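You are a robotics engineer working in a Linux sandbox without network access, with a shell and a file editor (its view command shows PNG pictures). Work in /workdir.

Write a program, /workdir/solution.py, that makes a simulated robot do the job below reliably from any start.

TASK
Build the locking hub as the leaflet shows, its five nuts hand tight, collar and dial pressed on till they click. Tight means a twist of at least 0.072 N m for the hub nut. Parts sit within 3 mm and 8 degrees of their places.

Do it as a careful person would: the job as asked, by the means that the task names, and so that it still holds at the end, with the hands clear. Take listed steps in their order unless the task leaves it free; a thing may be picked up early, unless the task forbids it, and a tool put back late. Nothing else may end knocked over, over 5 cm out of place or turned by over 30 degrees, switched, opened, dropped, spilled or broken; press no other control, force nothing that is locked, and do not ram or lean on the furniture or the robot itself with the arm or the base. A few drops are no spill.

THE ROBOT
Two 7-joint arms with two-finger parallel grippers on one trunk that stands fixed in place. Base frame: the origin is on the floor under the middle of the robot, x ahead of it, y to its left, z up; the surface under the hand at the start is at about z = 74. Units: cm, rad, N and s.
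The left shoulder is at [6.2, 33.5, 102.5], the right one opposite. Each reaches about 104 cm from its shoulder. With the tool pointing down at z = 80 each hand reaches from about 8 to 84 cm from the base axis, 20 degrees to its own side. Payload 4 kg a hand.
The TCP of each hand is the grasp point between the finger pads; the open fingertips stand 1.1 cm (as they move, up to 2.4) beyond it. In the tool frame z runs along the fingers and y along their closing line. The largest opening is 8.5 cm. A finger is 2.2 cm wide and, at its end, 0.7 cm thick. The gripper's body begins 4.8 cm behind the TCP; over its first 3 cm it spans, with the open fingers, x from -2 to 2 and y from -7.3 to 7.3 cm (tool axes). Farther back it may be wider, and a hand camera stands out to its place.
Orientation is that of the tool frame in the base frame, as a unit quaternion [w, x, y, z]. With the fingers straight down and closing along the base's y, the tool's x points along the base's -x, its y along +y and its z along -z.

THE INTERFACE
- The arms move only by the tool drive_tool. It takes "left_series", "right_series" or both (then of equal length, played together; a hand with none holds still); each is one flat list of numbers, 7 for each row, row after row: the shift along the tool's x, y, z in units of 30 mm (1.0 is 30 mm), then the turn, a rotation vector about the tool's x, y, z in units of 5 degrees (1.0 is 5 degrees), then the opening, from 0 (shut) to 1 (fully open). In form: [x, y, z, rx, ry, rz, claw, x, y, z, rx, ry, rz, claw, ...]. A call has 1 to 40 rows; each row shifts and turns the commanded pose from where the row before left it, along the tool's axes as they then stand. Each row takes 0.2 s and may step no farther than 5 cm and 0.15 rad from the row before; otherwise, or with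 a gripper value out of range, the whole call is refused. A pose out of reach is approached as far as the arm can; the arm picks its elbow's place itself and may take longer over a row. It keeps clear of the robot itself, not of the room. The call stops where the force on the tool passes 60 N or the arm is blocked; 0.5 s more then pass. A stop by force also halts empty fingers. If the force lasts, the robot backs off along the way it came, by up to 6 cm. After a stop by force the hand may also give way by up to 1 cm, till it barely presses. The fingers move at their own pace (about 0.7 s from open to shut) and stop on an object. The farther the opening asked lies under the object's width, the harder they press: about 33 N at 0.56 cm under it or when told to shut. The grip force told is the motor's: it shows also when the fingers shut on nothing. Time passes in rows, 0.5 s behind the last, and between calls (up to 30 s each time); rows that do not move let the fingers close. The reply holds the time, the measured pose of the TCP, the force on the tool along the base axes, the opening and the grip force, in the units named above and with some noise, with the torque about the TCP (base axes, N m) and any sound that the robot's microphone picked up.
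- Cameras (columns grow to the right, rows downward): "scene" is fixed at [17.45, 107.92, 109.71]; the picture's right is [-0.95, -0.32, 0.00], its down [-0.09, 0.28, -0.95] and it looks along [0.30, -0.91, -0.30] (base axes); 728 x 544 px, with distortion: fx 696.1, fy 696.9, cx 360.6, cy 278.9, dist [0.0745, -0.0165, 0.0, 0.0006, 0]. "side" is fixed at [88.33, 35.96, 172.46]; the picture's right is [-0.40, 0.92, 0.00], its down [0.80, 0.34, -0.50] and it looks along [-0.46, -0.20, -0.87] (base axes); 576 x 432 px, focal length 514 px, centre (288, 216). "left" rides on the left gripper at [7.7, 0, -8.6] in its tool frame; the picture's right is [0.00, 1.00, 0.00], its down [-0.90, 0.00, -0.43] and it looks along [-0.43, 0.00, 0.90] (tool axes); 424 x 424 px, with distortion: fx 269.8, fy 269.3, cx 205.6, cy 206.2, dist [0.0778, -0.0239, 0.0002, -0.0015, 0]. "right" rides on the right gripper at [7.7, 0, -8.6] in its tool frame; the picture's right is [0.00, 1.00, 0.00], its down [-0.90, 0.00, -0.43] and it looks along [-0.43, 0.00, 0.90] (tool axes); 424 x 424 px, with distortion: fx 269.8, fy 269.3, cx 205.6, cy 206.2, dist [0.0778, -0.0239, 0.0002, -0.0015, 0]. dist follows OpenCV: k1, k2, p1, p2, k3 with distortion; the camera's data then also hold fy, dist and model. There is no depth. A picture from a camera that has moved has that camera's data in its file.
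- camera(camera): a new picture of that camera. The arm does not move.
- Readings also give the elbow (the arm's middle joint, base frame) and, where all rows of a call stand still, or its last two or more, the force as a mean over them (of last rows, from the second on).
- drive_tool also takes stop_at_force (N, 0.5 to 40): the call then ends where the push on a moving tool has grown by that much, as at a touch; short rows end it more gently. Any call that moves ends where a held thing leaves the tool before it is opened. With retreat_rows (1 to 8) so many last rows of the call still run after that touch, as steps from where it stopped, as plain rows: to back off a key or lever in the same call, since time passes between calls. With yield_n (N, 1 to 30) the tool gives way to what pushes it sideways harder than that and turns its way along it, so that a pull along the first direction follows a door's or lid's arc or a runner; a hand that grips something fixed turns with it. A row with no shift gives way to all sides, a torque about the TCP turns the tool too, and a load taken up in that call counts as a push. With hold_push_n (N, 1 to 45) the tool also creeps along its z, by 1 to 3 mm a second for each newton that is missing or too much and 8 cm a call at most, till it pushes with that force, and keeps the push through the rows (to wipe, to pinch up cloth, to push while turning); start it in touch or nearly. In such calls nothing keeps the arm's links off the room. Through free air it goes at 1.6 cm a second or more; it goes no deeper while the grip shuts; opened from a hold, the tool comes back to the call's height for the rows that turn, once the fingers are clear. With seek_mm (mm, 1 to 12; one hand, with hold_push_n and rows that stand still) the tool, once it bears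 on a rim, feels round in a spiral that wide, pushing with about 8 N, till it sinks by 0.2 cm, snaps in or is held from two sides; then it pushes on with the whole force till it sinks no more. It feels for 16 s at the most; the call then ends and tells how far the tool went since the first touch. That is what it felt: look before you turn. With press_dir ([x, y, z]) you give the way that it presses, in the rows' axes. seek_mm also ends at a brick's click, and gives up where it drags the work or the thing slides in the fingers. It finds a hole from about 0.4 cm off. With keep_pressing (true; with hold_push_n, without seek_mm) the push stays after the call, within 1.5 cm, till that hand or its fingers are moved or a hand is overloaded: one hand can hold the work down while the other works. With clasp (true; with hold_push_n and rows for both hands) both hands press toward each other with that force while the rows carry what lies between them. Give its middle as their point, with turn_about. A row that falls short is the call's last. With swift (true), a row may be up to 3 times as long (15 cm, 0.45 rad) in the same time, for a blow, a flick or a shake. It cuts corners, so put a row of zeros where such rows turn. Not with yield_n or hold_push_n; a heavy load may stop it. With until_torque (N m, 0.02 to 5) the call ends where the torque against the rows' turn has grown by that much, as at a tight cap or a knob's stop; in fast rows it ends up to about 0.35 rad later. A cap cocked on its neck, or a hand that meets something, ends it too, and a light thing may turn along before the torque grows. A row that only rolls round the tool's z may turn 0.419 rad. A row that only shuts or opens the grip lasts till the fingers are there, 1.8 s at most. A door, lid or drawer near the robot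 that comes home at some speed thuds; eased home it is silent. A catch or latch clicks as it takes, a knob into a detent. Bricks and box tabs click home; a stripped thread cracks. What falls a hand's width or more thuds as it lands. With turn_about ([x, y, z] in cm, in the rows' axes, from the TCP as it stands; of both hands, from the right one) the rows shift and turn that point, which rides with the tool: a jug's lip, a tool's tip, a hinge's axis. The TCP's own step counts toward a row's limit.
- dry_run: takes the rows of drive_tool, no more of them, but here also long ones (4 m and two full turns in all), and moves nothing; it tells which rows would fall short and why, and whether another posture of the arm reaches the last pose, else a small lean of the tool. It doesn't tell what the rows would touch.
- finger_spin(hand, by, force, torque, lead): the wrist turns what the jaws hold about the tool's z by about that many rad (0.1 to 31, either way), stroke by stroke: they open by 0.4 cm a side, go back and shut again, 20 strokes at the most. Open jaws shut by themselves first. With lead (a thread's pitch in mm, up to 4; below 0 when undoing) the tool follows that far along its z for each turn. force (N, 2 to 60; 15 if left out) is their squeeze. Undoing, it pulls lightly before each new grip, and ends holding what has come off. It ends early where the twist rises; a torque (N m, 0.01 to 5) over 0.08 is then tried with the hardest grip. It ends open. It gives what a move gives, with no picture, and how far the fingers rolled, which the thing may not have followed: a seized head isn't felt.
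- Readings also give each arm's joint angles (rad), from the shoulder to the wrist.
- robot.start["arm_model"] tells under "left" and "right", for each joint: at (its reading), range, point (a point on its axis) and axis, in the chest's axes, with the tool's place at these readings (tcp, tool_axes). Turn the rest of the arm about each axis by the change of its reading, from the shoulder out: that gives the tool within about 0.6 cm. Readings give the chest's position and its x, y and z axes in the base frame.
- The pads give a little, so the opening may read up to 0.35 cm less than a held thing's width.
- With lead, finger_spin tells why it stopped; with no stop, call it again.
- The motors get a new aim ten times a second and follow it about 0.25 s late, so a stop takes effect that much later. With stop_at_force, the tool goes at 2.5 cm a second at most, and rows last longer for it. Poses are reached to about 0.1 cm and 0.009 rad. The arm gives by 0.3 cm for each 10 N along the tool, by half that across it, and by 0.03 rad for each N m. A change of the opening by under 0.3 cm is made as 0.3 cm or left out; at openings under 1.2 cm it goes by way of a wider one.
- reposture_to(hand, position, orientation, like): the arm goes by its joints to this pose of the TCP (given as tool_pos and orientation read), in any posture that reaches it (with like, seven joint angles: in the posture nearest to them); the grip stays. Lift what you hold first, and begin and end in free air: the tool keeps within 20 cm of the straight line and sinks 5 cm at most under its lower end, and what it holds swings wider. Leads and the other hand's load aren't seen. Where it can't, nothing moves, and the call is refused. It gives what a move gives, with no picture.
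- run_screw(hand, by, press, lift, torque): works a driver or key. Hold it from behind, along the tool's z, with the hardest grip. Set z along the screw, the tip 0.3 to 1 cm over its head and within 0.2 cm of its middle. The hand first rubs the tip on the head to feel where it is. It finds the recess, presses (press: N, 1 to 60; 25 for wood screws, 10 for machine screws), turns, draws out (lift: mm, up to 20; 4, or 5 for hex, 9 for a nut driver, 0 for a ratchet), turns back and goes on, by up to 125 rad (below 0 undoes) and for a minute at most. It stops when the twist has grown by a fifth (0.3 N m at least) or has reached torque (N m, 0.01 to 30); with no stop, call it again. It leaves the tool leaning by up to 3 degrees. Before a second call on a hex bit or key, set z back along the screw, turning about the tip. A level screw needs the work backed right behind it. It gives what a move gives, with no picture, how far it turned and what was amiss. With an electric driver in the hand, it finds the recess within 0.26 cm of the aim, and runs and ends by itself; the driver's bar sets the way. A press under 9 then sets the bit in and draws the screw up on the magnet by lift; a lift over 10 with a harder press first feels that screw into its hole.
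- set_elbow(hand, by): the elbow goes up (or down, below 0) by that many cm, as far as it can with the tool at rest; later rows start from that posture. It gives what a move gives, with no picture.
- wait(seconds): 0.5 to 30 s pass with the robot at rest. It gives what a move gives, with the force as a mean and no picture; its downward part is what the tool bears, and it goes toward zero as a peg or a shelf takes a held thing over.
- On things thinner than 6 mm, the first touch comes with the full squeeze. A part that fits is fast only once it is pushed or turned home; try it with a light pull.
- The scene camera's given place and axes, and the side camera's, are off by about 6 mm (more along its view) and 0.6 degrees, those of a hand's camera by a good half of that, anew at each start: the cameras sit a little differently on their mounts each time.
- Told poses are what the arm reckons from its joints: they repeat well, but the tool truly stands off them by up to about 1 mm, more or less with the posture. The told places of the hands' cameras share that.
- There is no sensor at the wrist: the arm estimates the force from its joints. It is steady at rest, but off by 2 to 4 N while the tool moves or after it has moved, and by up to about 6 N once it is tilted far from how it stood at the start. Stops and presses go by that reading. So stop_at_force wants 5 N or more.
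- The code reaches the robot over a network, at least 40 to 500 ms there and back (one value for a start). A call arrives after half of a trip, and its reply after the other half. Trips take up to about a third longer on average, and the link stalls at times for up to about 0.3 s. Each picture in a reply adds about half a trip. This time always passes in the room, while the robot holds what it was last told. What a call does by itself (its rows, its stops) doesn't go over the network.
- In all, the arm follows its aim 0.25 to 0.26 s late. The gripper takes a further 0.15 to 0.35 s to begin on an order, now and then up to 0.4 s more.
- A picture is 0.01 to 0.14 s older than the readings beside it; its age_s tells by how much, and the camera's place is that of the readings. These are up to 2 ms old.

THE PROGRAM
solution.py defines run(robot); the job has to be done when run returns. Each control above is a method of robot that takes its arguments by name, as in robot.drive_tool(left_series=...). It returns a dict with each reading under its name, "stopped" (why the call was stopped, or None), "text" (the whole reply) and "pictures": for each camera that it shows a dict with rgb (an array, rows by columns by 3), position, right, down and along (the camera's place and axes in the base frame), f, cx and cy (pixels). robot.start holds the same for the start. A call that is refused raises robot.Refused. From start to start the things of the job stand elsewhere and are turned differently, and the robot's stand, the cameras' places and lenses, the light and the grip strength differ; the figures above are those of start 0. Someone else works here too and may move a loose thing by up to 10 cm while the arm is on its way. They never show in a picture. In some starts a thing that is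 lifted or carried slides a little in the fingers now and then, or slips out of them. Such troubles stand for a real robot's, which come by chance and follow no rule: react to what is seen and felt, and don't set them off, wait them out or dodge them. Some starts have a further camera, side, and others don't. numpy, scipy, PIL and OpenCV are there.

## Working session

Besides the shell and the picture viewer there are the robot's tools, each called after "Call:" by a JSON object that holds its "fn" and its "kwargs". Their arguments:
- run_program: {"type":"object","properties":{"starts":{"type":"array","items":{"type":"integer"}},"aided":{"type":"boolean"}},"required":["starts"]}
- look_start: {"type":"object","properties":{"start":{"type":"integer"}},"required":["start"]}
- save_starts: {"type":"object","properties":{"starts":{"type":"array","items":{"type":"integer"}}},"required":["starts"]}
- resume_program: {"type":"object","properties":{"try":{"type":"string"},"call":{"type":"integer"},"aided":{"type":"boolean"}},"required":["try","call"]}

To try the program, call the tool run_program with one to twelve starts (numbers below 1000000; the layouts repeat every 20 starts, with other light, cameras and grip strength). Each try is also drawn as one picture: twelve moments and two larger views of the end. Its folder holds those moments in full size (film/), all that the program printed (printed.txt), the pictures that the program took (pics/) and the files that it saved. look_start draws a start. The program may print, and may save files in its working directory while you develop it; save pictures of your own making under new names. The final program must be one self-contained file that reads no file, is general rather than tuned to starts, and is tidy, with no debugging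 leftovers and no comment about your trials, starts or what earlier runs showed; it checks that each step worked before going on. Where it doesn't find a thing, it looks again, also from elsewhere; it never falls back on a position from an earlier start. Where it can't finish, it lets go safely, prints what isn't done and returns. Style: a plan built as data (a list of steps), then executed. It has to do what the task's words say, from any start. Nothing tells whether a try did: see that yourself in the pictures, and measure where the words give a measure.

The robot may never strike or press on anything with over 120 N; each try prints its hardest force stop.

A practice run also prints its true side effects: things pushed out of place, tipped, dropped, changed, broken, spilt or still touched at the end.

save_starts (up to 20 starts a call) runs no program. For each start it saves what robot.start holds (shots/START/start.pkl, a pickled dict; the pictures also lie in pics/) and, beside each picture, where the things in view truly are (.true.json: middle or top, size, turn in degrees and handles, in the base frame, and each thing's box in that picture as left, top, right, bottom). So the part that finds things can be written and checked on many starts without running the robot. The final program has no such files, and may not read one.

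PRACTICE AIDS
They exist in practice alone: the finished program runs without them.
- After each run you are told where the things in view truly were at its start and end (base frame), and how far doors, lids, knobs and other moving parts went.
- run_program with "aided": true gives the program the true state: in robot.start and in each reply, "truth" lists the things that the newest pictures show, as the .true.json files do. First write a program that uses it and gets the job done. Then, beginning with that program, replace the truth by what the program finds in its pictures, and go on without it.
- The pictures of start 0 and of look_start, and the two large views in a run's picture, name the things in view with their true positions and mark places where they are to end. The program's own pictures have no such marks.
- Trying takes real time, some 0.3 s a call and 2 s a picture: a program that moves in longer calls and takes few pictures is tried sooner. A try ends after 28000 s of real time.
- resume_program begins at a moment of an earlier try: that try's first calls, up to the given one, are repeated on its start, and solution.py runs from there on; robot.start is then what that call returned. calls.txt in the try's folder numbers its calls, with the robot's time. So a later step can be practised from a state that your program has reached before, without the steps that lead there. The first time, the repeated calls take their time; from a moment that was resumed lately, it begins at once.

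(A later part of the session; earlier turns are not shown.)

```bash
cd /workdir && cat src/36_lost* src/40_hand*
```

```text
# ----------------------------------------------------------------------------- finding a part however it lies

def ground(things, xy):
    """How high upright things stand at these places."""
    tops = np.full(xy.shape[:-1], TABLE)
    for thing in things:
        local = (xy - thing.pose[:2]) @ turn_z(thing.pose[5])[:2, :2]
        for solid in thing.solids:
            tops = np.maximum(tops, (solid.margin(local) < -0.05) * (thing.pose[2] + solid.z1))
    return tops


def orientations(part, step):
    spins = np.arange(0, part.period - 0.1, 0.35) if part in (NUT, DIAL) else [0.0]
    most = math.pi / 2 if part.reversible else math.pi
    for tilt in np.linspace(0, most, round(most / step) + 1):
        for azimuth in np.linspace(0, 2 * math.pi, max(1, round(2 * math.pi * math.sin(tilt) / step)), False):
            for spin in spins:
                pose = np.r_[0.0, 0.0, 0.0, polar(tilt, azimuth), azimuth + spin]
                yield pose - np.r_[part.middle(pose), 0.0, 0.0, 0.0]


def rests(part, tops, spots, cell):
    """For each orientation about its middle: the spots (cells of `tops`) over which the part would rest
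    with support on all sides, and its middle's height there."""
    body, sides = np.r_[part.filling, part.hull], polar(1.0, np.arange(8) * math.pi / 4)
    for pose in orientations(part, 1.15 * cell / part.radius):
        points = to_world(pose, body)
        points = points[np.argsort(points[:, 2])]
        offsets = np.round(points[:, :2] / cell).astype(int) @ (tops.shape[1], 1)
        offsets, lowest = np.unique(offsets, return_index=True)
        points = points[lowest].astype(np.float32)
        lifts = tops.take(offsets[:, None] + spots) - points[:, 2:]
        height = lifts.max(0)
        support = np.min([lifts[side].max(0) for side in sides @ points[:, :2].T > -0.4 * cell], 0)
        stable = height - support < 0.6 * cell
        if stable.any():
            yield pose, stable, height[stable]


def beyond(picture, things):
    """The picture for what may lie on or behind the things, and a mask of where their own edges are not."""
    new = np.ones(picture.clear.shape, np.uint8)
    for thing in things:
        picture = picture.behind(thing.solids, thing.pose)
    for thing in things:
        _, pixels, _ = picture.edges([solid.showing("tibjs") for solid in thing.solids], thing.pose, 1.0)
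        new[tuple(np.round(pixels).astype(int).T[::-1])] = 0
    return picture, cv2.erode(new, np.ones((3, 3), np.uint8))


def edge_maps(picture, new, reach):
    """For each of six directions, how clearly an edge runs that way within `reach` pixels of each pixel."""
    pixels = np.stack(np.meshgrid(*map(np.arange, new.shape[::-1])), -1)
    contrast = np.array([picture.contrast(pixels, normal) for normal in polar(1.0, np.arange(6) * math.pi / 6)])
    clarity = np.maximum(contrast - np.roll(contrast, 3, 0) - 0.015, 0)
    disc = (np.linalg.norm(square(reach, 1), axis=-1) < reach + 0.5).astype(np.uint8)
    maps = np.array([cv2.dilate(each / (each + 0.08) * new * (picture.clear > 0), disc) for each in clarity], np.float32)
    return maps - 0.5 * maps.mean(0)


def likely_rests(part, views, things, place, span):
    """The resting poses whose edges lie best on the pictures', on a coarse grid and a few to each place."""
    cell = max(0.25, part.radius / 8)
    grid = place[:2] + square(span + part.radius + part.height, cell)
    tops = ground(things, grid)
    level = with_z(grid, tops + part.height / 2)
    tinted = np.mean([picture.sample(picture.tint(*part.colours), picture.project(level)) for picture, _ in views], 0)
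    tinted = cv2.dilate(tinted, np.ones((17, 17) if part.radius > 1 else (7, 7), np.uint8))
    spots = np.flatnonzero((tinted > 0.4) & (np.linalg.norm(grid - place[:2], axis=-1) <= span))
    maps = [edge_maps(picture, new, round(0.55 * cell * picture.focal[0] / length(picture.camera()[0] - place)))
            for picture, new in views]
    found = []
    for pose, stable, heights in rests(part, tops.astype(np.float32), spots, cell) if len(spots) else ():
        middles = with_z(grid.reshape(-1, 2)[spots[stable]], heights)
        scores = []
        for (picture, _), clarity in zip(views, maps):
            points, along = edges_seen(part.wire, to_local(pose, picture.camera()[0] - place), 2 * cell)
            some = slice(0, None, len(points) // 40 + 1)
            points = to_world(pose, points[some])
            run = picture.project(place + points + 0.01 * along[some] @ axes_of(pose).T) - picture.project(place + points)
            way = np.round(np.arctan2(run[:, 1], run[:, 0]) * 6 / math.pi + 3).astype(int) % 6
            pixels = np.round(picture.project(middles[:, None] + points)).astype(int).clip(0, len(picture.clear) - 1)
            scores.append(clarity[way, pixels[..., 1], pixels[..., 0]].sum(1) / (len(points) + 2))
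        score = np.average(np.sort(scores, 0), 0, np.arange(1, len(views) + 1))
        found += [(score[k], middles[k], pose + np.r_[middles[k], 0, 0, 0]) for k in np.argsort(-score)[:20]]
    chosen = np.zeros((0, 3))
    for _, middle, pose in sorted(found, key=lambda each: -each[0]):
        apart = np.linalg.norm(chosen - middle, axis=1)
        if len(chosen) < 40 and (apart < 2.5 * cell).sum() < 6 and (apart < 10 * cell).sum() < 16:
            chosen = np.r_[chosen, [middle]]
            yield pose


def settle(part, views, guess, free=1.0):
    """Fits a pose near a guess. Tells how well edges that are no other thing's, and colours, bear it out."""
    spread = np.array([0.4, 0.4, 0.4 * free, 0.3 * free, 0.3 * free, 0.3 * bool(part.period)])
    pictures = [picture.within(guess) for picture, _ in views]
    pose = compose(guess, fit(pictures, part.wire, np.zeros(6), spread, reaches=(5.0, 3.0, 2.0, 1.5))[0])
    hits, tints = [], []
    for picture, new in views:
        points, pixels, _, weight = picture.match(part.wire, pose, 1.5)
        near = np.linalg.norm(pixels - picture.project(to_world(pose, points)), axis=1) < 0.9
        hits += list(np.minimum(3 * weight, 1) * near * (0.3 + 0.7 * picture.sample(new, pixels, cv2.INTER_NEAREST)))
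        tints.append(picture.sample(picture.tint(*part.colours), picture.project(to_world(pose, part.filling))).mean())
    return pose, sum(hits) / (len(hits) + 20) * min(np.mean(tints) / 0.6, 1.0)


def lettered(pictures, pose):
    """Whether the cover's upper face shows its white lettering."""
    angles = np.linspace(0, 2 * math.pi, 200)
    face = to_world(pose, with_z(np.concatenate([polar(radius, angles) for radius in (3.0, 3.2, 3.4, 3.6)]), COVER.height))
    levels = [picture.sample(picture.soft, picture.project(face)).mean(1) + 10 for picture in pictures]
    return np.median([np.mean(level > 1.7 * np.median(level)) for level in levels]) > 0.04


def overturned(part, pose, z):
    """Upside down, about the point on its axis at this height."""
    return compose(pose, np.array([0.0, 0.0, 2 * z, math.pi, 0.0, 0.0]))


def search_lost(part, pictures, things, place, span, seat):
    """The part as it rests on or beside the things within `span` of a place, or on its seat there.
    Its trust is over 1 by as much as the pictures bear it out."""
    around = place[:2] + square(span + 5.0, 2.0).reshape(-1, 2)
    things = [thing for thing in things if min(thing.room(with_z(around, thing.pose[2]))) < 2.0]
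    views = [beyond(picture, things) for picture in pictures]

    def tried(guess):
        pose, share = settle(part, views, guess)
        points = to_world(pose, part.filling)
        dbg('  cand', part.middle(guess), round(np.degrees(lean_of(guess))), '->', to_world(pose, [0, 0, part.height / 2]), round(np.degrees(lean_of(pose))), share)  #DEV
        return share - np.mean(points[:, 2] < ground(things, points[:, :2]) - 0.25), tuple(pose)

    guesses = [seat if length(seat[:2] - place[:2]) < span else make_pose(place), *likely_rests(part, views, things, place, span)]
    share, pose = max(map(tried, guesses))
    other_way = overturned(part, np.array(pose), part.middle(np.zeros(6))[2])
    share, pose = max((share, pose), *(tried(spun(other_way, angle)) for angle in np.arange(0, part.period + 0.01, 0.3)))
    pose = np.array(pose)
    if (part.reversible or part is COVER) and lean_of(pose) > math.pi / 2:
        pose = overturned(part, pose, part.height / 2)
    if lean_of(pose) * part.radius < 0.16:
        level = make_pose(part.middle(pose), pose[2], pose[5])
        support = ground(things, to_world(level, part.filling[part.filling[:, 2] < 0.01])[:, :2]).max()
        level[2] = support if abs(support - level[2]) < 0.35 else level[2]
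        pose = settle(part, views, level, 0.0)[0] * [1, 1, 1, 0, 0, 1]
    if part is COVER and lean_of(pose) < 1.0 and not lettered(pictures, pose):
        pose = overturned(part, pose, part.height / 2)
    return Thing(part.solids, pose, part, 1.0 + max(share, 0.0))
# ----------------------------------------------------------------------------- moving a hand

class Trouble(Exception):
    """A step did not work out; the message tells what was seen or felt."""


class Hand:
    """An arm. Its poses are the TCP's, with the fingers down; at yaw 0 the camera is on the robot's side.
    `part` is what it holds, `held` that part's pose in the hand's frame and `width` the gap at which it was taken."""

    def __init__(self, robot, name, sounds):
        self.robot, self.name, self.sounds = robot, name, sounds
        self.side = 1 if name == "left" else -1
        self.shoulder = np.array([6.2, 33.5 * self.side, 102.5])
        self.mount, self.hub = np.zeros(6), None
        self.part = self.held = self.width = None
        self.opening = FULL_GAP
        self.note(robot.start)

    def note(self, reply):
        w, x, y, z = reply[self.name + "_orientation"]
        axes = Rotation.from_quat([x, y, z, w]).as_matrix() @ TOOL_IN_HAND
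        self.pose = pose_from(reply[self.name + "_tool_pos"], axes)
        rolled = self.easy_yaw(self.pose) - self.side * reply[self.name + "_joint angles"][6]
        self.pose[5] = rolled + wrap(self.pose[5] - rolled)
        self.gap = reply[self.name + "_finger_gap"]
        self.sounds.append(reply.get("heard", ""))
        self.reply = reply

    def easy_yaw(self, place, roll=0.0):
        """The yaw at a place at which the wrist is `roll` from the middle of its range, towards yaw 0."""
        away = place[:2] - self.shoulder[:2]
        return math.atan2(away[1], away[0]) + self.side * (math.pi - roll)

    def reaches(self, pose):
        stretch = length(to_world(pose, [0.0, 0.0, WRIST]) - self.shoulder)
        return 25.0 < stretch < 72.0 and abs(pose[5] - self.easy_yaw(pose)) < 2.35

    def outline(self):
        """Points on the hand and on what it holds."""
        other = to_world(self.held, self.part.hull) if self.part else hand_surface(round(self.opening, 1))
        return np.r_[hand_surface(round(self.gap, 1)), other]

    def rows_between(self, start, target, step):
        change = target - start
        count = max(1, math.ceil(max(length(change[:3]) / step, (length(change[3:5]) + abs(change[5])) / 0.14)))
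        poses = np.linspace(start, target, count + 1)
        for one, other in zip(poses, poses[1:]):
            axes, next_axes = axes_of(one) @ TOOL_IN_HAND, axes_of(other) @ TOOL_IN_HAND
            spin = Rotation.from_matrix(axes.T @ next_axes).as_rotvec(degrees=True)
            yield [*((other - one)[:3] @ axes / 3), *(spin / 5), self.opening / FULL_GAP]

    def drive(self, rows, **options):
        """Plays rows; returns why they were stopped, if they were."""
        for first in range(0, len(rows), 40):
            series = [float(value) for row in rows[first:first + 40] for value in row]
            self.note(self.robot.drive_tool(**{self.name + "_series": series}, **options))
            log(self, options)  #DEV
            if self.reply["stopped"] or "out of reach" in self.reply["text"]:
                break
        return self.reply["stopped"] or ""

    def move(self, *targets, step=1.0, touch=None):
        """Goes through the poses in straight lines, `step` cm a row. With `touch` (N) it stops where
        it meets something, and tells whether it did."""
        poses = [self.pose, *targets]
        rows = [row for one, other in zip(poses, poses[1:]) for row in self.rows_between(one, other, step)]
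        self.goal = targets[-1]  #DEV
        stopped = self.drive(rows, **({"stop_at_force": touch} if touch else {}))
        if self.part and abs(self.gap - self.width) > 0.4:
            raise Trouble(f"the {self.part.name} has left the fingers")
        if "left the tool" in stopped and not self.part and len(targets) == 1:
            return self.move(*targets, step=step, touch=touch)
        if stopped and not (touch and "force" in stopped):
            raise Trouble(f"the {self.name} hand was {stopped}")
        if "out of reach" in self.reply["text"] and length((self.pose - targets[-1])[:3]) > 1.0:
            raise Trouble(f"the {self.name} hand fell short")
        return bool(stopped)

    def straighten(self):
        """Brings the elbow back over the line from shoulder to hand, if it has strayed."""
        joints = self.reply[self.name + "_joint angles"]
        if joints[1] < 0 or abs(joints[2]) > 0.6:
            azimuth = self.easy_yaw(self.pose, math.pi)
            like = [-self.side * azimuth, 0.35, 0.0, 1.3, 0.0, 1.5, self.side * (self.easy_yaw(self.pose) - self.pose[5])]
            x, y, z, w = Rotation.from_matrix(axes_of(self.pose) @ TOOL_IN_HAND).as_quat().tolist()
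            self.note(self.robot.reposture_to(hand=self.name, position=self.pose[:3].tolist(),
                                              orientation=[w, x, y, z], like=[float(angle) for angle in like]))
            log(self, "reposture")  #DEV

    def stand(self, rows=1, **options):
        return self.drive([[0.0] * 6 + [self.opening / FULL_GAP]] * rows, **options)

    def grip(self, gap):
        self.opening = min(gap, FULL_GAP)
        self.stand()

    def spin(self, angle, torque):
        """Screws the nut between the fingers on; tells whether the twist rose to `torque`."""
        self.note(self.robot.finger_spin(hand=self.name, by=angle, force=15, torque=torque, lead=PITCH))
        self.opening = self.gap
        log(self, "spin")  #DEV
        return "torque" in (self.reply["stopped"] or "")

    def look(self):
        shot = self.robot.camera(camera=self.name)
        keep(self, shot)  #DEV
        return Picture(shot["pictures"][self.name], self.pose[:3], self.gap, self.mount)
```

```bash
cd /workdir && cat src/45_bench*
```

```text
# ----------------------------------------------------------------------------- what is on the table

class Bench:
    """The hub with what is built on it, and the other things as they were last seen."""

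    def __init__(self, hub_pose):
        self.hub = Thing(list(HUB), hub_pose)
        self.built, self.others, self.doubts, self.strays = [], [], [], []
        self.posts = {WASHER_POST: WASHER, **{post: SPACER for post in SPACER_POSTS}}
        self.leaflet = self.rack = self.bare = None

    def update(self, pictures):
        """Finds everything that is not built in yet, large things first, and the strays: patches of the
        mat that none of them explains."""
        self.bare = top_view(pictures, 0.0, ("mat",)) > 0.6
        mat = np.zeros(GRID.shape[:2], np.uint8)
        for patch in patches(self.bare)[:1]:
            cv2.fillConvexPoly(mat, cv2.convexHull(cells(patch)[:, ::-1].astype(np.int32)), 1)
        pictures = masked(pictures, [self.hub])
        self.leaflet = search_leaflet(pictures, self.hub.pose) or self.leaflet
        self.others = [self.leaflet] if self.leaflet else []
        pictures = masked(pictures, self.others)
        found = search_rack(pictures, self.posts, self.rack) or [self.rack] * bool(self.rack)
        self.rack = found[0] if found else None
        for part in STOCK:
            self.others += found
            pictures = masked(pictures, found)
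            found = search_part(part, pictures, self.lacks(part), mat) if self.lacks(part) else []
        self.others += found
        covered = (top_view(masked(pictures, found), 0.5, NOT_MAT) > 0.6) * cv2.erode(mat, np.ones((15, 15), np.uint8))
        self.strays = patches(cv2.morphologyEx(covered, cv2.MORPH_OPEN, np.ones((3, 3), np.uint8)))

    def lacks(self, part):
        """How many parts of this kind are neither built in nor known to lie about."""
        return STOCK[part] - sum(each.part is part for each in self.built + self.others)

    def loose(self, part):
        """The parts of this kind that are most to be trusted; a place where one was missed counts less."""
        def trust(thing):
            return thing.trust - 0.4 * sum(length(thing.pose[:2] - place) < 1.0 for place in self.doubts)

        things = [thing for thing in self.others if thing.part is part]
        return [thing for thing in things if trust(thing) > max(map(trust, things)) - 0.25]

    def on_mate(self, step):
        """The step's part, if it lies in its place already or, being a nut, on its way there."""
        entry, _, seat = step.part.heights
        for thing in self.others:
            off = compose(invert(compose(self.hub.pose, raised(step.site, seat))), thing.pose)
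            if (thing.part is step.part and length(off[:2]) < 0.35 and lean_of(off) < 0.14
                    and off[2] < (entry - seat + 0.3 if step.part is NUT else 0.45)
                    and (step.part is not DIAL or abs(wrap(off[5], math.pi)) < 0.1)):
                return thing
        return None

    def take(self, thing):
        self.others.remove(thing)
        self.posts.pop(thing.post, None)

    def build(self, step):
        self.built.append(step)
        self.hub.solids += [solid.moved(step.site[:2], step.part.heights[2]) for solid in step.part.solids]

    def crowding(self, points, but=None):
        """A cost that grows as these points come near any thing but one, and the least room that they leave."""
        room = np.array([each for thing in [self.hub] + self.others if thing is not but for each in thing.room(points)])
        return np.square(np.maximum(1.5 - room, 0)).sum(), room.min(initial=9.0)

    def heights(self, hub_as_block=False):
        """A top view of how high things stand, widened by a margin."""
        tops = np.full(GRID.shape[:2], TABLE, np.float32)
        hulls = [to_world(thing.pose, solid.hull()) for thing in [self.hub] + self.others for solid in thing.solids]
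        if hub_as_block:
            hulls.append(to_world(self.hub.pose, with_z(HUB[0].corners, STUD_TOP)))
        for hull in sorted(hulls, key=lambda hull: hull[:, 2].max()):
            cv2.fillConvexPoly(tops, cv2.convexHull(cells(hull)[:, ::-1].astype(np.int32)), float(hull[:, 2].max()))
        return cv2.dilate(tops, cv2.getStructuringElement(cv2.MORPH_ELLIPSE, (13, 13)))

    def landing(self, hand):
        """The pose in which the hand sets its load on a bare place nearby, as nearly upright as it can."""
        part, outline = hand.part, hand.outline()

        def fault(lean):
            pose = leaning(np.zeros(6), lean)
            held = compose(pose, hand.held)
            return part.tilt(held) + 0.4 * (to_world(held, part.hull)[:, 2].min() - to_world(pose, outline)[:, 2].min())

        lean = min(np.arange(-10, 26) * 0.05, key=fault)
        room = cv2.distanceTransform((self.bare & (self.heights() <= TABLE)).astype(np.uint8), cv2.DIST_L2, 5) * CELL
        stretch = np.linalg.norm(GRID - hand.shoulder[:2], axis=-1) - WRIST * math.sin(lean) / 2
        cost = (np.linalg.norm(GRID - hand.pose[:2], axis=-1) + 20 * np.maximum(part.radius + 4.5 - room, 0)
                + 20 * np.maximum(np.abs(stretch - 46) - 12, 0) + 20 * np.maximum(-hand.side * GRID[..., 1] - 10, 0))
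        for spot in GRID[::6, ::6].reshape(-1, 2)[np.argsort(cost[::6, ::6].ravel())[:300]]:
            for roll in (0.0, 0.7, -0.7):
                pose = leaning(make_pose((0.0, 0.0), 0.0, hand.easy_yaw(spot, roll)), lean)
                pose[:2] = spot - part.middle(compose(pose, hand.held))[:2]
                pose[2] = TABLE - to_world(pose, outline)[:, 2].min()
                if hand.reaches(pose) and self.crowding(to_world(pose, outline))[1] > 1.4:
                    return pose
        raise Trouble(f"there is no room to set the {part.name} down")


@dataclass(eq=False)
class Grasp:
    """A way to take a thing. `held` is its pose in the hand if it can be built in from this grasp;
    one without it only serves to bring the thing to a place with more room and to stand it up."""
    hand: Hand
    thing: Thing
    pose: np.ndarray
    width: float
    opening: float
    cost: float
    held: np.ndarray = None

    def approach(self, room):
        """The pose from which the fingers go in, with this much room under them."""
        top = to_local(self.pose, to_world(self.thing.pose, self.thing.part.hull))[:, 2].max()
        return compose(self.pose, make_pose((0.0, 0.0), top + fingertip(self.width) + room))


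def proper_grasps(thing, hand):
    part = thing.part
    x, y, yaw, tips = part.grip
    period = part.period or 0.2
    for flip in (1, -1) if y else (1,):
        held = make_pose((x, y * flip), -fingertip(part.width) - max(tips, TABLE + 0.08 - thing.pose[2]), yaw * flip)
        middle = round((hand.easy_yaw(thing.pose) + held[5] - thing.pose[5]) / period)
        for k in range(middle - round(2.5 / period), middle + round(2.5 / period) + 1) if not lean_of(thing.pose) else ():
            pose = compose(spun(thing.pose, k * period), invert(held))
            yield Grasp(hand, thing, pose, part.width, part.width + PLAY, 0.0, held)


def makeshift_grasps(thing, hand):
    """The fingers close along the part's level diameter, on all of it or on its wall, so that leaning
    the hand stands the part up."""
    part, (x, y, z), easy = thing.part, axes_of(thing.pose)[:, 2], hand.easy_yaw(thing.pose)
    middle, hull, wall = part.middle(thing.pose), to_world(thing.pose, part.hull), part.grip[1]
    yaws = np.arange(-2.2, 2.3, 0.2) if abs(z) > 0.97 else wrap(math.atan2(y, x) - easy + np.array([0, math.pi]))
    leans = (0.0, -0.25, 0.25) if z > 0.97 else (-0.45, -0.25, 0.0, 0.3, 0.6, 0.9, 1.2)
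    for yaw, lean in itertools.product(easy + yaws, leans):
        frame = leaning(make_pose(middle, middle[2], yaw), lean)
        held = compose(invert(frame), thing.pose)
        left = min(part.tilt(compose(leaning(np.zeros(6), later), held)) for later in np.arange(-0.45, 1.3, 0.15))
        width = part.width if wall else round(np.ptp(to_local(frame, hull)[:, 1]), 1)
        for side, shift, depth in itertools.product({wall, -wall}, (0, -0.6, 0.6), (0.65, 0.45, 0.3, 0.12, -0.1)):
            pose = compose(frame, make_pose((shift, side), fingertip(width) - depth))
            yield Grasp(hand, thing, pose, width, width + 0.9, 3 * left + abs(lean) + 1.5 * abs(shift) + 3 * math.exp(-3 * depth))


def best_grasp(bench, things, hands, least_room):
    """The roomiest proper grasp or, failing that, the best makeshift."""
    for kind in (proper_grasps, makeshift_grasps):
        best, least = None, math.inf
        for grasp in sorted((grasp for thing in things for hand in hands for grasp in kind(thing, hand)), key=lambda g: g.cost):
            hand, pose = grasp.hand, grasp.pose
            cost = (grasp.cost + 0.15 * abs(pose[5] - hand.easy_yaw(pose, 1.6))
                    + 0.1 * max(-hand.side * pose[1], 0) + 0.004 * length(pose[:2] - hand.pose[:2]))
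            shut, open_ = (to_world(pose, hand_surface(round(gap, 1))) for gap in (grasp.width, grasp.opening))
            if cost < least and hand.reaches(pose) and shut[:, 2].min() > TABLE + 0.04:
                crowding, room = bench.crowding(open_, grasp.thing)
                if grasp.held is None:
                    room = min(room + 0.05, bench.crowding(shut, grasp.thing)[1] + 0.15, *grasp.thing.room(open_))
                if room > least_room and cost + crowding < least:
                    best, least = grasp, cost + crowding
        if best:
            return best
    raise Trouble("no hand can get at it" if things else "it is not in sight")
```

```bash
cd /workdir && head -c 29000 src/50_job*
```

```text
# ----------------------------------------------------------------------------- skills

class Job:
    def __init__(self, robot):
        self.bench, self.surveys, self.sounds = None, 0, []
        self.hands = [Hand(robot, name, self.sounds) for name in ("right", "left")]
        self.hand = self.hands[0]

    # ---- getting about

    def travel(self, hand, goal, hover=False):
        """Swings round the shoulder to a pose, as high as it takes to clear all that is known to be there;
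        a load is carried no higher than that. With `hover` the hand does not come down at the end."""
        ends = np.array([hand.pose, goal])
        away = ends[:, :2] - hand.shoulder[:2]
        change = goal - hand.pose
        count = math.ceil(max(length(change[:3]) / 3.0, (length(change[3:5]) + abs(change[5])) / 0.12, 1)) + 1
        way = np.linspace(*ends, count)
        way[:, :2] = hand.shoulder[:2] + polar(np.linspace(*np.hypot(*away.T), count),
                                               np.linspace(*np.arctan2(away[:, 1], away[:, 0]), count))
        if hand.part:
            way[:-1, 2] = ends[:, 2].min()
        if self.bench:
            tops = np.maximum(self.bench.heights(bool(hand.part)), TABLE + BODY.height) + 1.2
            outline = hand.outline()
            least = [pose[2] + (tops[tuple(cells(points).T)] - points[:, 2]).max()
                     for pose in way for points in [to_world(pose, outline)]]
            way[:, 2] = np.maximum(way[:, 2], maximum_filter1d(least, 3))
        if way[0, 2] > hand.pose[2] + 0.2:
            hand.move(way[0], step=1.5)
        hand.move(*way[1:], step=2.5 if hand.part else 4.0)
        if not hover and way[-1, 2] > goal[2] + 0.01 and hand.move(goal, touch=8):
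            raise Trouble(f"the {hand.name} hand met something on its way down")

    def park(self, hand, far=False):
        place = np.array([34.0, 68.0 * hand.side] if far else [46.0, 54.0 * hand.side])
        if hand.side * (hand.pose[1] - place[1]) < -1.0 or hand.pose[2] < 106.8:
            self.travel(hand, make_pose(place, 108.0, hand.easy_yaw(place, 1.6)))
            hand.straighten()

    def make_room(self, hand, place):
        """Parks the other hand, farther off if this one is to reach across."""
        self.hand, other = hand, self.hands[hand is self.hands[0]]
        self.park(other, far=other.side * place[1] > 15.0)

    # ---- looking

    def survey(self):
        """Pictures of the whole table; each survey takes them from somewhat different places."""
        shift = polar(4.0 * bool(self.surveys), 2.4 * self.surveys)
        self.surveys += 1
        pictures = []
        for hand in self.hands:
            self.park(hand)
        for hand in self.hands:
            self.make_room(hand, (0.0, 0.0))
            hand.opening = FULL_GAP
            for x, y, roll in ((50, 38 * hand.side, 0.0), (66, 34 * hand.side, 0.0), (45 - 11 * hand.side, 0, 2.3)):
                place = shift + (x, y)
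                self.travel(hand, make_pose(place, 106.0, hand.easy_yaw(place, roll)))
                pictures.append(hand.look())
        return pictures

    def calibrate(self, hand, hub):
        """Looks at the hub from all round: that tells both where it is and how the camera sits."""
        self.make_room(hand, hub)
        pictures, poses = [], []
        for roll, height, back in ((2.4, 26, 0), (2.4, 15.5, 0), (1.4, 16, 4), (0.4, 15.5, 0), (-0.7, 15.5, 0), (-0.7, 24, 0)):
            yaw = hand.easy_yaw(hub, roll)
            self.travel(hand, make_pose(hub[:2] - polar(back, yaw), TABLE + height, yaw))
            hand.mount[:] = 0.0
            pictures.append(hand.look())
            poses.append(fit(pictures[-1:], HUB, scan(pictures[-1], HUB, hub, 1.3, 0.12)[0], [1, 1, 1, 0, 0, 0.1])[0])
        terms = np.vstack([np.c_[np.eye(3)[:, :2], -picture.told_axes] for picture in pictures])
        solved = np.linalg.lstsq(terms, (np.array(poses)[:, :3] - [0, 0, TABLE]).ravel(), rcond=None)[0]
        hand.mount[:3] = solved[2:]
        start = make_pose(solved[:2], TABLE, np.median(np.array(poses)[:, 5]))
        hand.hub, share = fit(pictures, HUB, start, [1, 1, 0, 0, 0, 0.1], [0.4] * 3 + [0.007] * 3)
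        dbg("hub", hand.name, hand.hub, hand.mount, share)  #DEV
        if share < 0.5:
            raise Trouble(f"the {hand.name} camera's views of the hub do not agree")

    def inspect(self, hand, thing, span):
        """Measures an upright thing from close by. Returns how it lies against where it was thought to be."""
        before = thing.pose
        if not lean_of(before):
            pose, share = locate(thing.part, [hand.look().behind(self.bench.hub.solids, hand.hub)], before, span)
            dbg("seen", thing.part.name, pose, pose[:2] - before[:2], share)  #DEV
            if share < 0.42:
                self.bench.doubts.append(before[:2])
                raise Trouble(f"the {thing.part.name} is not where it was seen")
            thing.pose = make_pose(pose[:2], before[2], pose[5])
            return compose(thing.pose, invert(before))
        return np.zeros(6)

    def see_held(self, hand):
        """Measures how the part lies in the fingers, also if it has slid in them."""
        part, picture = hand.part, hand.look()
        spread = [0.2, 0.1, 0.05, 0.005, 0.04, 0.1 * bool(part.period)]
        held, share = fit([picture.within(hand.pose)], part.solids, hand.held, spread)
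        if share < 0.45:
            slides = itertools.product((0.0, -0.3, 0.3, -0.6, 0.6), (0.0, -0.3, -0.6), (0.0, -0.15, 0.15))
            held, share = max((fit([picture.within(hand.pose)], part.solids, hand.held + [x, 0, z, 0, lean, 0], spread)
                               for x, z, lean in slides), key=lambda each: each[1] - 0.1 * length(each[0] - hand.held))
        dbg("held", held, share, hand.gap)  #DEV
        if share < 0.35:
            raise Trouble(f"the {part.name} is not seen between the fingers")
        hand.held = held
        sunk = -held[2] - fingertip(part.width) - max(part.grip[3], 0.08)
        if abs(held[0] - part.grip[0]) > (0.3 if part is NUT else 0.5) or sunk > 0.3 or lean_of(held) > 0.15:
            raise Trouble(f"the {part.name} has slid in the fingers")
        return picture.without(part.solids, compose(hand.pose, held))

    def see_seated(self, hand, step, slack):
        """Looks down on the hub, from a second side if need be, to see the part within `slack` of its seat."""
        part, hub = step.part, self.bench.hub
        hand.opening = FULL_GAP
        place = compose(hand.hub, step.site)[:2]
        for roll in (1.3, 0.0):
            self.travel(hand, make_pose(place, TABLE + 16.5, hand.easy_yaw(place, roll)))
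            picture = hand.look()
            base, _ = fit([picture], hub.solids, hand.hub, [0.1, 0.1, 0.03, 0, 0, 0.005], reaches=(2.5, 1.5, 1.5))
            seat = compose(base, raised(step.site, part.heights[2]))
            pose, share = locate(part, [picture.behind(hub.solids, base)], seat, 0.0, (0.03, 0.03, 0.3, 0.02, 0.02))
            dbg("seated", part.name, pose - seat, share)  #DEV
            if share > (0.28 if part is GEAR else 0.45) and pose[2] < seat[2] + slack:
                return
        raise Trouble(f"the {part.name} is not seen on its seat")

    def examine(self, step, place, span):
        """The step's part as close pictures from four sides show it, within `span` of a place and however
        it lies. What a wide search finds is looked at again."""
        part, pictures = step.part, []
        hand = min(self.hands, key=lambda hand: abs(length(place[:2] - hand.shoulder[:2]) - 44))
        self.make_room(hand, place)
        hand.opening = FULL_GAP
        for roll in np.array([2.1, 0.7, -0.7, -2.1]) + 0.2 * math.sin(self.surveys):
            yaw = hand.easy_yaw(place, roll)
            pose = make_pose(place[:2] - polar(0.3 * span, yaw), place[2] + max(7.0 + 0.8 * span, 2 * part.radius + 3), yaw)
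            if hand.reaches(pose):
                self.travel(hand, pose, hover=True)
                pictures.append(hand.look())
        if not pictures:
            return Thing(part.solids, make_pose(place), part, 0.0)
        things = [Thing(self.bench.hub.solids, hand.hub), *self.bench.others]
        thing = search_lost(part, pictures, things, place, span, compose(hand.hub, raised(step.site, part.heights[2])))
        note_search(step, hand, pictures, things, place, span, thing.pose, thing.trust - 1)  #DEV
        return self.examine(step, part.middle(thing.pose), 2.0) if span > 8 and thing.trust > 1.25 else thing

    def hunt(self, step, known):
        """Examines the new and the unexplained patches, then the things that a part may have fallen on.
        A doubtful find counts only if there is no better one."""
        bench, part, doubtful = self.bench, step.part, []
        known = [thing for thing in known if thing.part is part and thing.trust <= 1]
        new = [thing for thing in bench.others if thing.part is part and not thing.post
               and all(length(thing.pose[:2] - old.pose[:2]) > 0.7 for old in known)]
        bench.others = [thing for thing in bench.others if thing not in new]
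        places = [(thing.pose[:3], 1.5 + part.radius) for thing in new]
        places += [(with_z(patch.mean(0), TABLE), min(np.ptp(patch, axis=0).max() / 2, 4.0) + 2.5)
                   for patch in bench.strays[:5] if len(patch) > 10 * part.radius]
        places += [(bench.hub.pose[:3] + [0, 0, 5.0], 13.0)]
        places += [(thing.pose[:3], 11.0 if thing is bench.rack else 4.0 + thing.part.radius) for thing in bench.others
                   if thing is bench.rack or thing.part in (BODY, COVER, RING, GEAR, DIAL)]
        for place, span in places:
            if bench.lacks(part):
                thing = self.examine(step, place, span)
                (bench.others if thing.trust > 1.48 else doubtful).append(thing)
        if bench.lacks(part) and any(thing.trust > 1.32 for thing in doubtful):
            bench.others.append(max(doubtful, key=lambda thing: thing.trust))

    # ---- handling

    def reach_for(self, things):
        """Brings the open fingers round one of these things; tells for which grasp."""
        grasp = best_grasp(self.bench, things, self.hands, -1.5 if things and things[0].trust <= 1 else 0.1)
        hand, thing = grasp.hand, grasp.thing
        self.make_room(hand, thing.pose)
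        hand.opening = grasp.opening
        self.travel(hand, grasp.approach(4.0), hover=True)
        self.inspect(hand, thing, 1.0)
        grasp = best_grasp(self.bench, [thing], [hand], 0.15)
        dbg("grasp", hand.name, grasp.pose, grasp.cost, grasp.held is None, grasp.width)  #DEV
        hand.opening = grasp.opening
        self.travel(hand, grasp.approach(2.0))
        hand.move(grasp.approach(0.4), touch=8)
        grasp.pose = compose(self.inspect(hand, thing, 0.16), grasp.pose)
        hand.move(grasp.pose, step=0.4, touch=8)
        if hand.pose[2] > grasp.pose[2] + 0.25:
            raise Trouble(f"the fingers met something beside the {thing.part.name}")
        return grasp

    def pick(self, part):
        """Takes up a part of this kind; tells whether the grasp is a proper one."""
        grasp = self.reach_for(self.bench.loose(part))
        hand, proper = grasp.hand, grasp.held is not None
        hand.grip(0.0)
        hand.part, hand.width, hand.held = part, hand.gap, compose(invert(hand.pose), grasp.thing.pose)
        self.bench.take(grasp.thing)
        if not part.width - 0.45 < hand.gap < grasp.width + 0.35:
            hand.width = math.inf
            raise Trouble(f"the fingers shut to {hand.gap:.1f} cm, which does not fit the {part.name}")
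        hand.move(raised(hand.pose, 1.5), step=0.5)
        if proper:
            hand.held = np.r_[hand.held[0], grasp.held[1], hand.held[2], grasp.held[3:]]
            self.see_held(hand)
        return proper

    def let_go(self, hand):
        """Opens the fingers a little and draws them straight up."""
        part, hand.part = hand.part, None
        hand.grip(max(hand.gap, part.width) + 0.7)
        hand.move(raised(hand.pose, part.height + 1.0))

    def set_down(self, hand):
        """Tells where."""
        pose = self.bench.landing(hand)
        place = hand.part.middle(compose(pose, hand.held))
        dbg("landing", pose, compose(pose, hand.held))  #DEV
        self.travel(hand, raised(pose, 1.5))
        hand.move(raised(pose, -0.8), step=0.2, touch=7)
        self.let_go(hand)
        return place

    def fetch(self, step):
        """Ends with the part in a proper grasp; on the way it is moved to more room or stood up if need be."""
        for _ in range(5):
            if self.pick(step.part):
                return self.hand
            thing = self.examine(step, self.set_down(self.hand), 1.5 + step.part.radius)
            if thing.trust < 1.4:
                raise Trouble(f"the {step.part.name} is not where it was set down")
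            self.bench.others.append(thing)
        raise Trouble(f"the {step.part.name} does not come to stand upright")

    def offer(self, hand, step, nudge=(0.0, 0.0)):
        """Holds the part just over its mate, in line with it. Returns the hand's pose that would seat it."""
        part = step.part
        entry, _, seat = part.heights
        site = step.site_near(hand.easy_yaw(hand.hub, 1.3) + hand.held[5] - hand.hub[5] + 0.6 * (part is NUT))

        def hand_pose(hub, height):
            held = hand.held * [1, 1, 1, 0, 0, 1] if part is NUT else hand.held
            return compose(compose(hub, site + [*nudge, height, 0, 0, 0]), invert(held))

        self.make_room(hand, hand.hub)
        self.travel(hand, hand_pose(hand.hub, STUD_TOP + 2.0))
        self.see_held(hand)
        hand.move(hand_pose(hand.hub, entry + 1.2), touch=8)
        picture = self.see_held(hand)
        hub, share = fit([picture], self.bench.hub.solids, hand.hub, [0.1, 0.1, 0.1, 0, 0, 0.005], reaches=(2.5, 1.5, 1.5))
        dbg("hub now", hub - hand.hub, share)  #DEV
        hand.move(hand_pose(hub, entry + 0.6), step=0.3, touch=8)
        hand.move(hand_pose(hub, entry + 0.2), step=0.2, touch=8)
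        dbg("miss", hand.pose - hand_pose(hub, entry + 0.2))  #DEV
        return hand_pose(hub, seat)

    def lower(self, hand, target):
        """Slides the part down over its mate, and feels for the way where it catches."""
        hand.move(target, step=0.2, touch=10)
        for _ in range(3):
            dbg("lowered", hand.pose - target)  #DEV
            if hand.pose[2] < target[2] + 0.3:
                return
            hand.stand(3, hold_push_n=8, seek_mm=3)
            hand.move(raised(hand.pose, target[2] - hand.pose[2]), step=0.2, touch=10)
        raise Trouble(f"the {hand.part.name} does not slide down")

    def press_home(self, hand, step):
        """Presses on the part with both fingertips, harder and harder, till it clicks."""
        gap, height = step.part.pressed
        site = step.site_near(hand.easy_yaw(hand.hub, 1.3) - hand.hub[5])
        on_top = compose(hand.hub, raised(site, step.part.heights[2] + height + fingertip(gap)))
        self.make_room(hand, hand.hub)
        hand.opening = gap
        self.travel(hand, raised(on_top, 4.5))
        for force, pace in ((25, 0.2), (40, 0.2), (40, 0.5)):
            if "snap" in self.sounds:
                break
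            hand.move(raised(on_top, 1.2), touch=8)
            hand.move(raised(on_top, 0.5), step=0.3, touch=8)
            hand.move(raised(on_top, -4.0), step=pace, touch=force)
            dbg("press", force, hand.pose - on_top, self.sounds[-1])  #DEV
            hand.move(raised(hand.pose, 1.8), step=0.5)
        hand.move(raised(hand.pose, 1.5))
        if "snap" not in self.sounds:
            raise Trouble("no click was heard")

    def start_nut(self, hand, step):
        """Turns the nut on the stud's tip, without letting go, till it holds against a light pull."""
        entry, _, seat = NUT.heights
        for nudge in [(0.0, 0.0)] * 2 + list(polar(0.12, 2 * FIFTH * np.arange(5))):
            seated = self.offer(hand, step, nudge)
            hand.move(raised(seated, entry - seat - 1.2), step=0.08, touch=6)
            height = hand.pose[2] - seated[2]
            dbg("touch", hand.pose - seated)  #DEV
            if 0.4 < height < 1.2:
                nut = compose(raised(seated, height - 0.08), hand.held * [1, 1, 0, 0, 0, 0])
                hand.move(compose(spun(nut, -1.2), hand.held * [-1, -1, 0, 0, 0, 0]))
                hand.move(raised(hand.pose, 1.5), step=0.1, touch=7)
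                dbg("pulled", hand.pose - nut)  #DEV
                if hand.pose[2] < nut[2] + 0.35:
                    hand.part = None
                    return
        raise Trouble("the nut does not take the thread")

    def tighten(self, hand):
        """Screws the nut down till a fresh grip, at the full twist, no longer turns it."""
        seated = TABLE + NUT.heights[2] + NUT.grip[3] + fingertip(NUT.width)
        for _ in range(7):
            tight = hand.spin(20, NUT_TORQUE) and float(hand.reply["fingers rolled"]) < 0.5
            dbg("spin", hand.pose - [0, 0, seated, 0, 0, 0], hand.reply["fingers rolled"], hand.reply["stopped"])  #DEV
            if tight or hand.pose[2] < seated - 0.3 or hand.gap < 1.0:
                break
        hand.move(raised(hand.pose, 2.5))
        if not tight:
            raise Trouble("the nut did not come tight")

    def free_hands(self):
        for hand in self.hands:
            try:
                if hand.part and abs(hand.gap - hand.width) < 0.4:
                    self.set_down(hand)
            finally:
                if hand.part:
                    self.let_go(hand)
            if hand.pose[2] < TABLE + 17:
                hand.move(raised(hand.pose, TABLE + 18 - hand.pose[2]), step=2.0)

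    def recover(self, step):
        """Frees the hands, looks the table over afresh and hunts for the step's part if it has gone astray."""
        self.free_hands()
        if step.part:
            known = self.bench.others
            self.bench.update(self.survey())
            dbg("strays", *[(patch.mean(0).round(1), len(patch)) for patch in self.bench.strays])  #DEV
            self.hunt(step, known)


# ----------------------------------------------------------------------------- steps

def find_things(job, step):
    pictures = job.survey()
    hub = search_hub(pictures)
    if hub is None:
        raise Trouble("the hub is not in sight")
    job.bench = Bench(hub)
    for hand in job.hands[::-1]:
        job.calibrate(hand, hub)
    job.bench.hub.pose = np.mean([hand.hub for hand in job.hands], 0)
    job.bench.update(pictures)
    dbg("things", *[(t.part.name[-6:] if t.part else "-", t.pose[[0, 1, 5]].round(1), round(float(t.trust), 2)) for t in job.bench.others])  #DEV
    dbg("strays", *[(patch.mean(0).round(1), len(patch)) for patch in job.bench.strays])  #DEV


def slide_on(job, step):
    """Slides a part over the shaft or the studs, sees that it has settled, and presses it home if it clicks on."""
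    _, release, seat = step.part.heights
    there = job.bench.on_mate(step)
    if there:
        job.bench.take(there)
    else:
        hand = job.fetch(step)
        job.lower(hand, raised(job.offer(hand, step), release - seat))
        job.let_go(hand)
        job.see_seated(hand, step, 0.45)
    if step.part.pressed:
        job.press_home(job.hand, step)
    job.bench.build(step)


def screw_on(job, step):
    there = job.bench.on_mate(step)
    if there:
        job.reach_for([there])
        job.bench.take(there)
    else:
        job.start_nut(job.fetch(step), step)
    job.tighten(job.hand)
    job.see_seated(job.hand, step, 0.35)
    job.bench.build(step)


@dataclass(frozen=True, eq=False)
class Step:
    title: str
    action: object
    part: Part = None
    site: np.ndarray = None     # in the hub's frame

    def site_near(self, yaw):
        """The site, turned as near to this yaw as the studs or the dial's bar allow."""
        period = math.pi if self.part is DIAL else FIFTH
        return spun(self.site, period * round((yaw - self.site[5]) / period))


ON_SHAFT, ON_STUD = make_pose((0.0, 0.0), 0.0), [make_pose(stud, 0.0) for stud in STUDS]
PLAN = [
    Step("find the hub and the parts", find_things),
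    Step("thrust washer onto the shaft", slide_on, WASHER, ON_SHAFT),
    Step("drive gear onto the shaft", slide_on, GEAR, ON_SHAFT),
    Step("clutch ring onto the gear", slide_on, RING, ON_SHAFT),
    Step("retaining collar onto the shaft, till it clicks", slide_on, COLLAR, ON_SHAFT),
    Step("hub body over the studs", slide_on, BODY, ON_SHAFT),
    Step("hub cover over the studs", slide_on, COVER, ON_SHAFT),
    *[Step(f"spacer onto stud {k + 1}", slide_on, SPACER, ON_STUD[k]) for k in range(5)],
    *[Step(f"nut onto stud {k + 1}, hand tight", screw_on, NUT, ON_STUD[k]) for k in (0, 2, 4, 1, 3)],
    Step("dial into the cover, till it clicks", slide_on, DIAL, spun(ON_SHAFT, math.pi / 2)),
]


def carry_out(job, step, refused):
    job.sounds.clear()
    for attempt in range(ATTEMPTS):
        try:
            if attempt:
                job.recover(step)
            stamp(job, step)  #DEV
            step.action(job, step)
            return True
        except (Trouble, refused) as trouble:
            print(f"{step.title}: {trouble}")
            stamp(job, step, trouble)  #DEV
    return False


def run(robot):
    job = Job(robot)
    left = list(PLAN)
    left = resume(job, left)  #DEV
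    while left and carry_out(job, left[0], robot.Refused):
        left.pop(0)
    try:
        job.free_hands()
        for hand in job.hands:
            job.park(hand)
    except (Trouble, robot.Refused) as trouble:
        print(f"clear the hands: {trouble}")
    print("Not done: " + "; ".join(step.title for step in left) if left else "The hub is built.")
```

```bash
cd /workdir && tail -c +29001 src/50_job*
```

```text
(no output)
```

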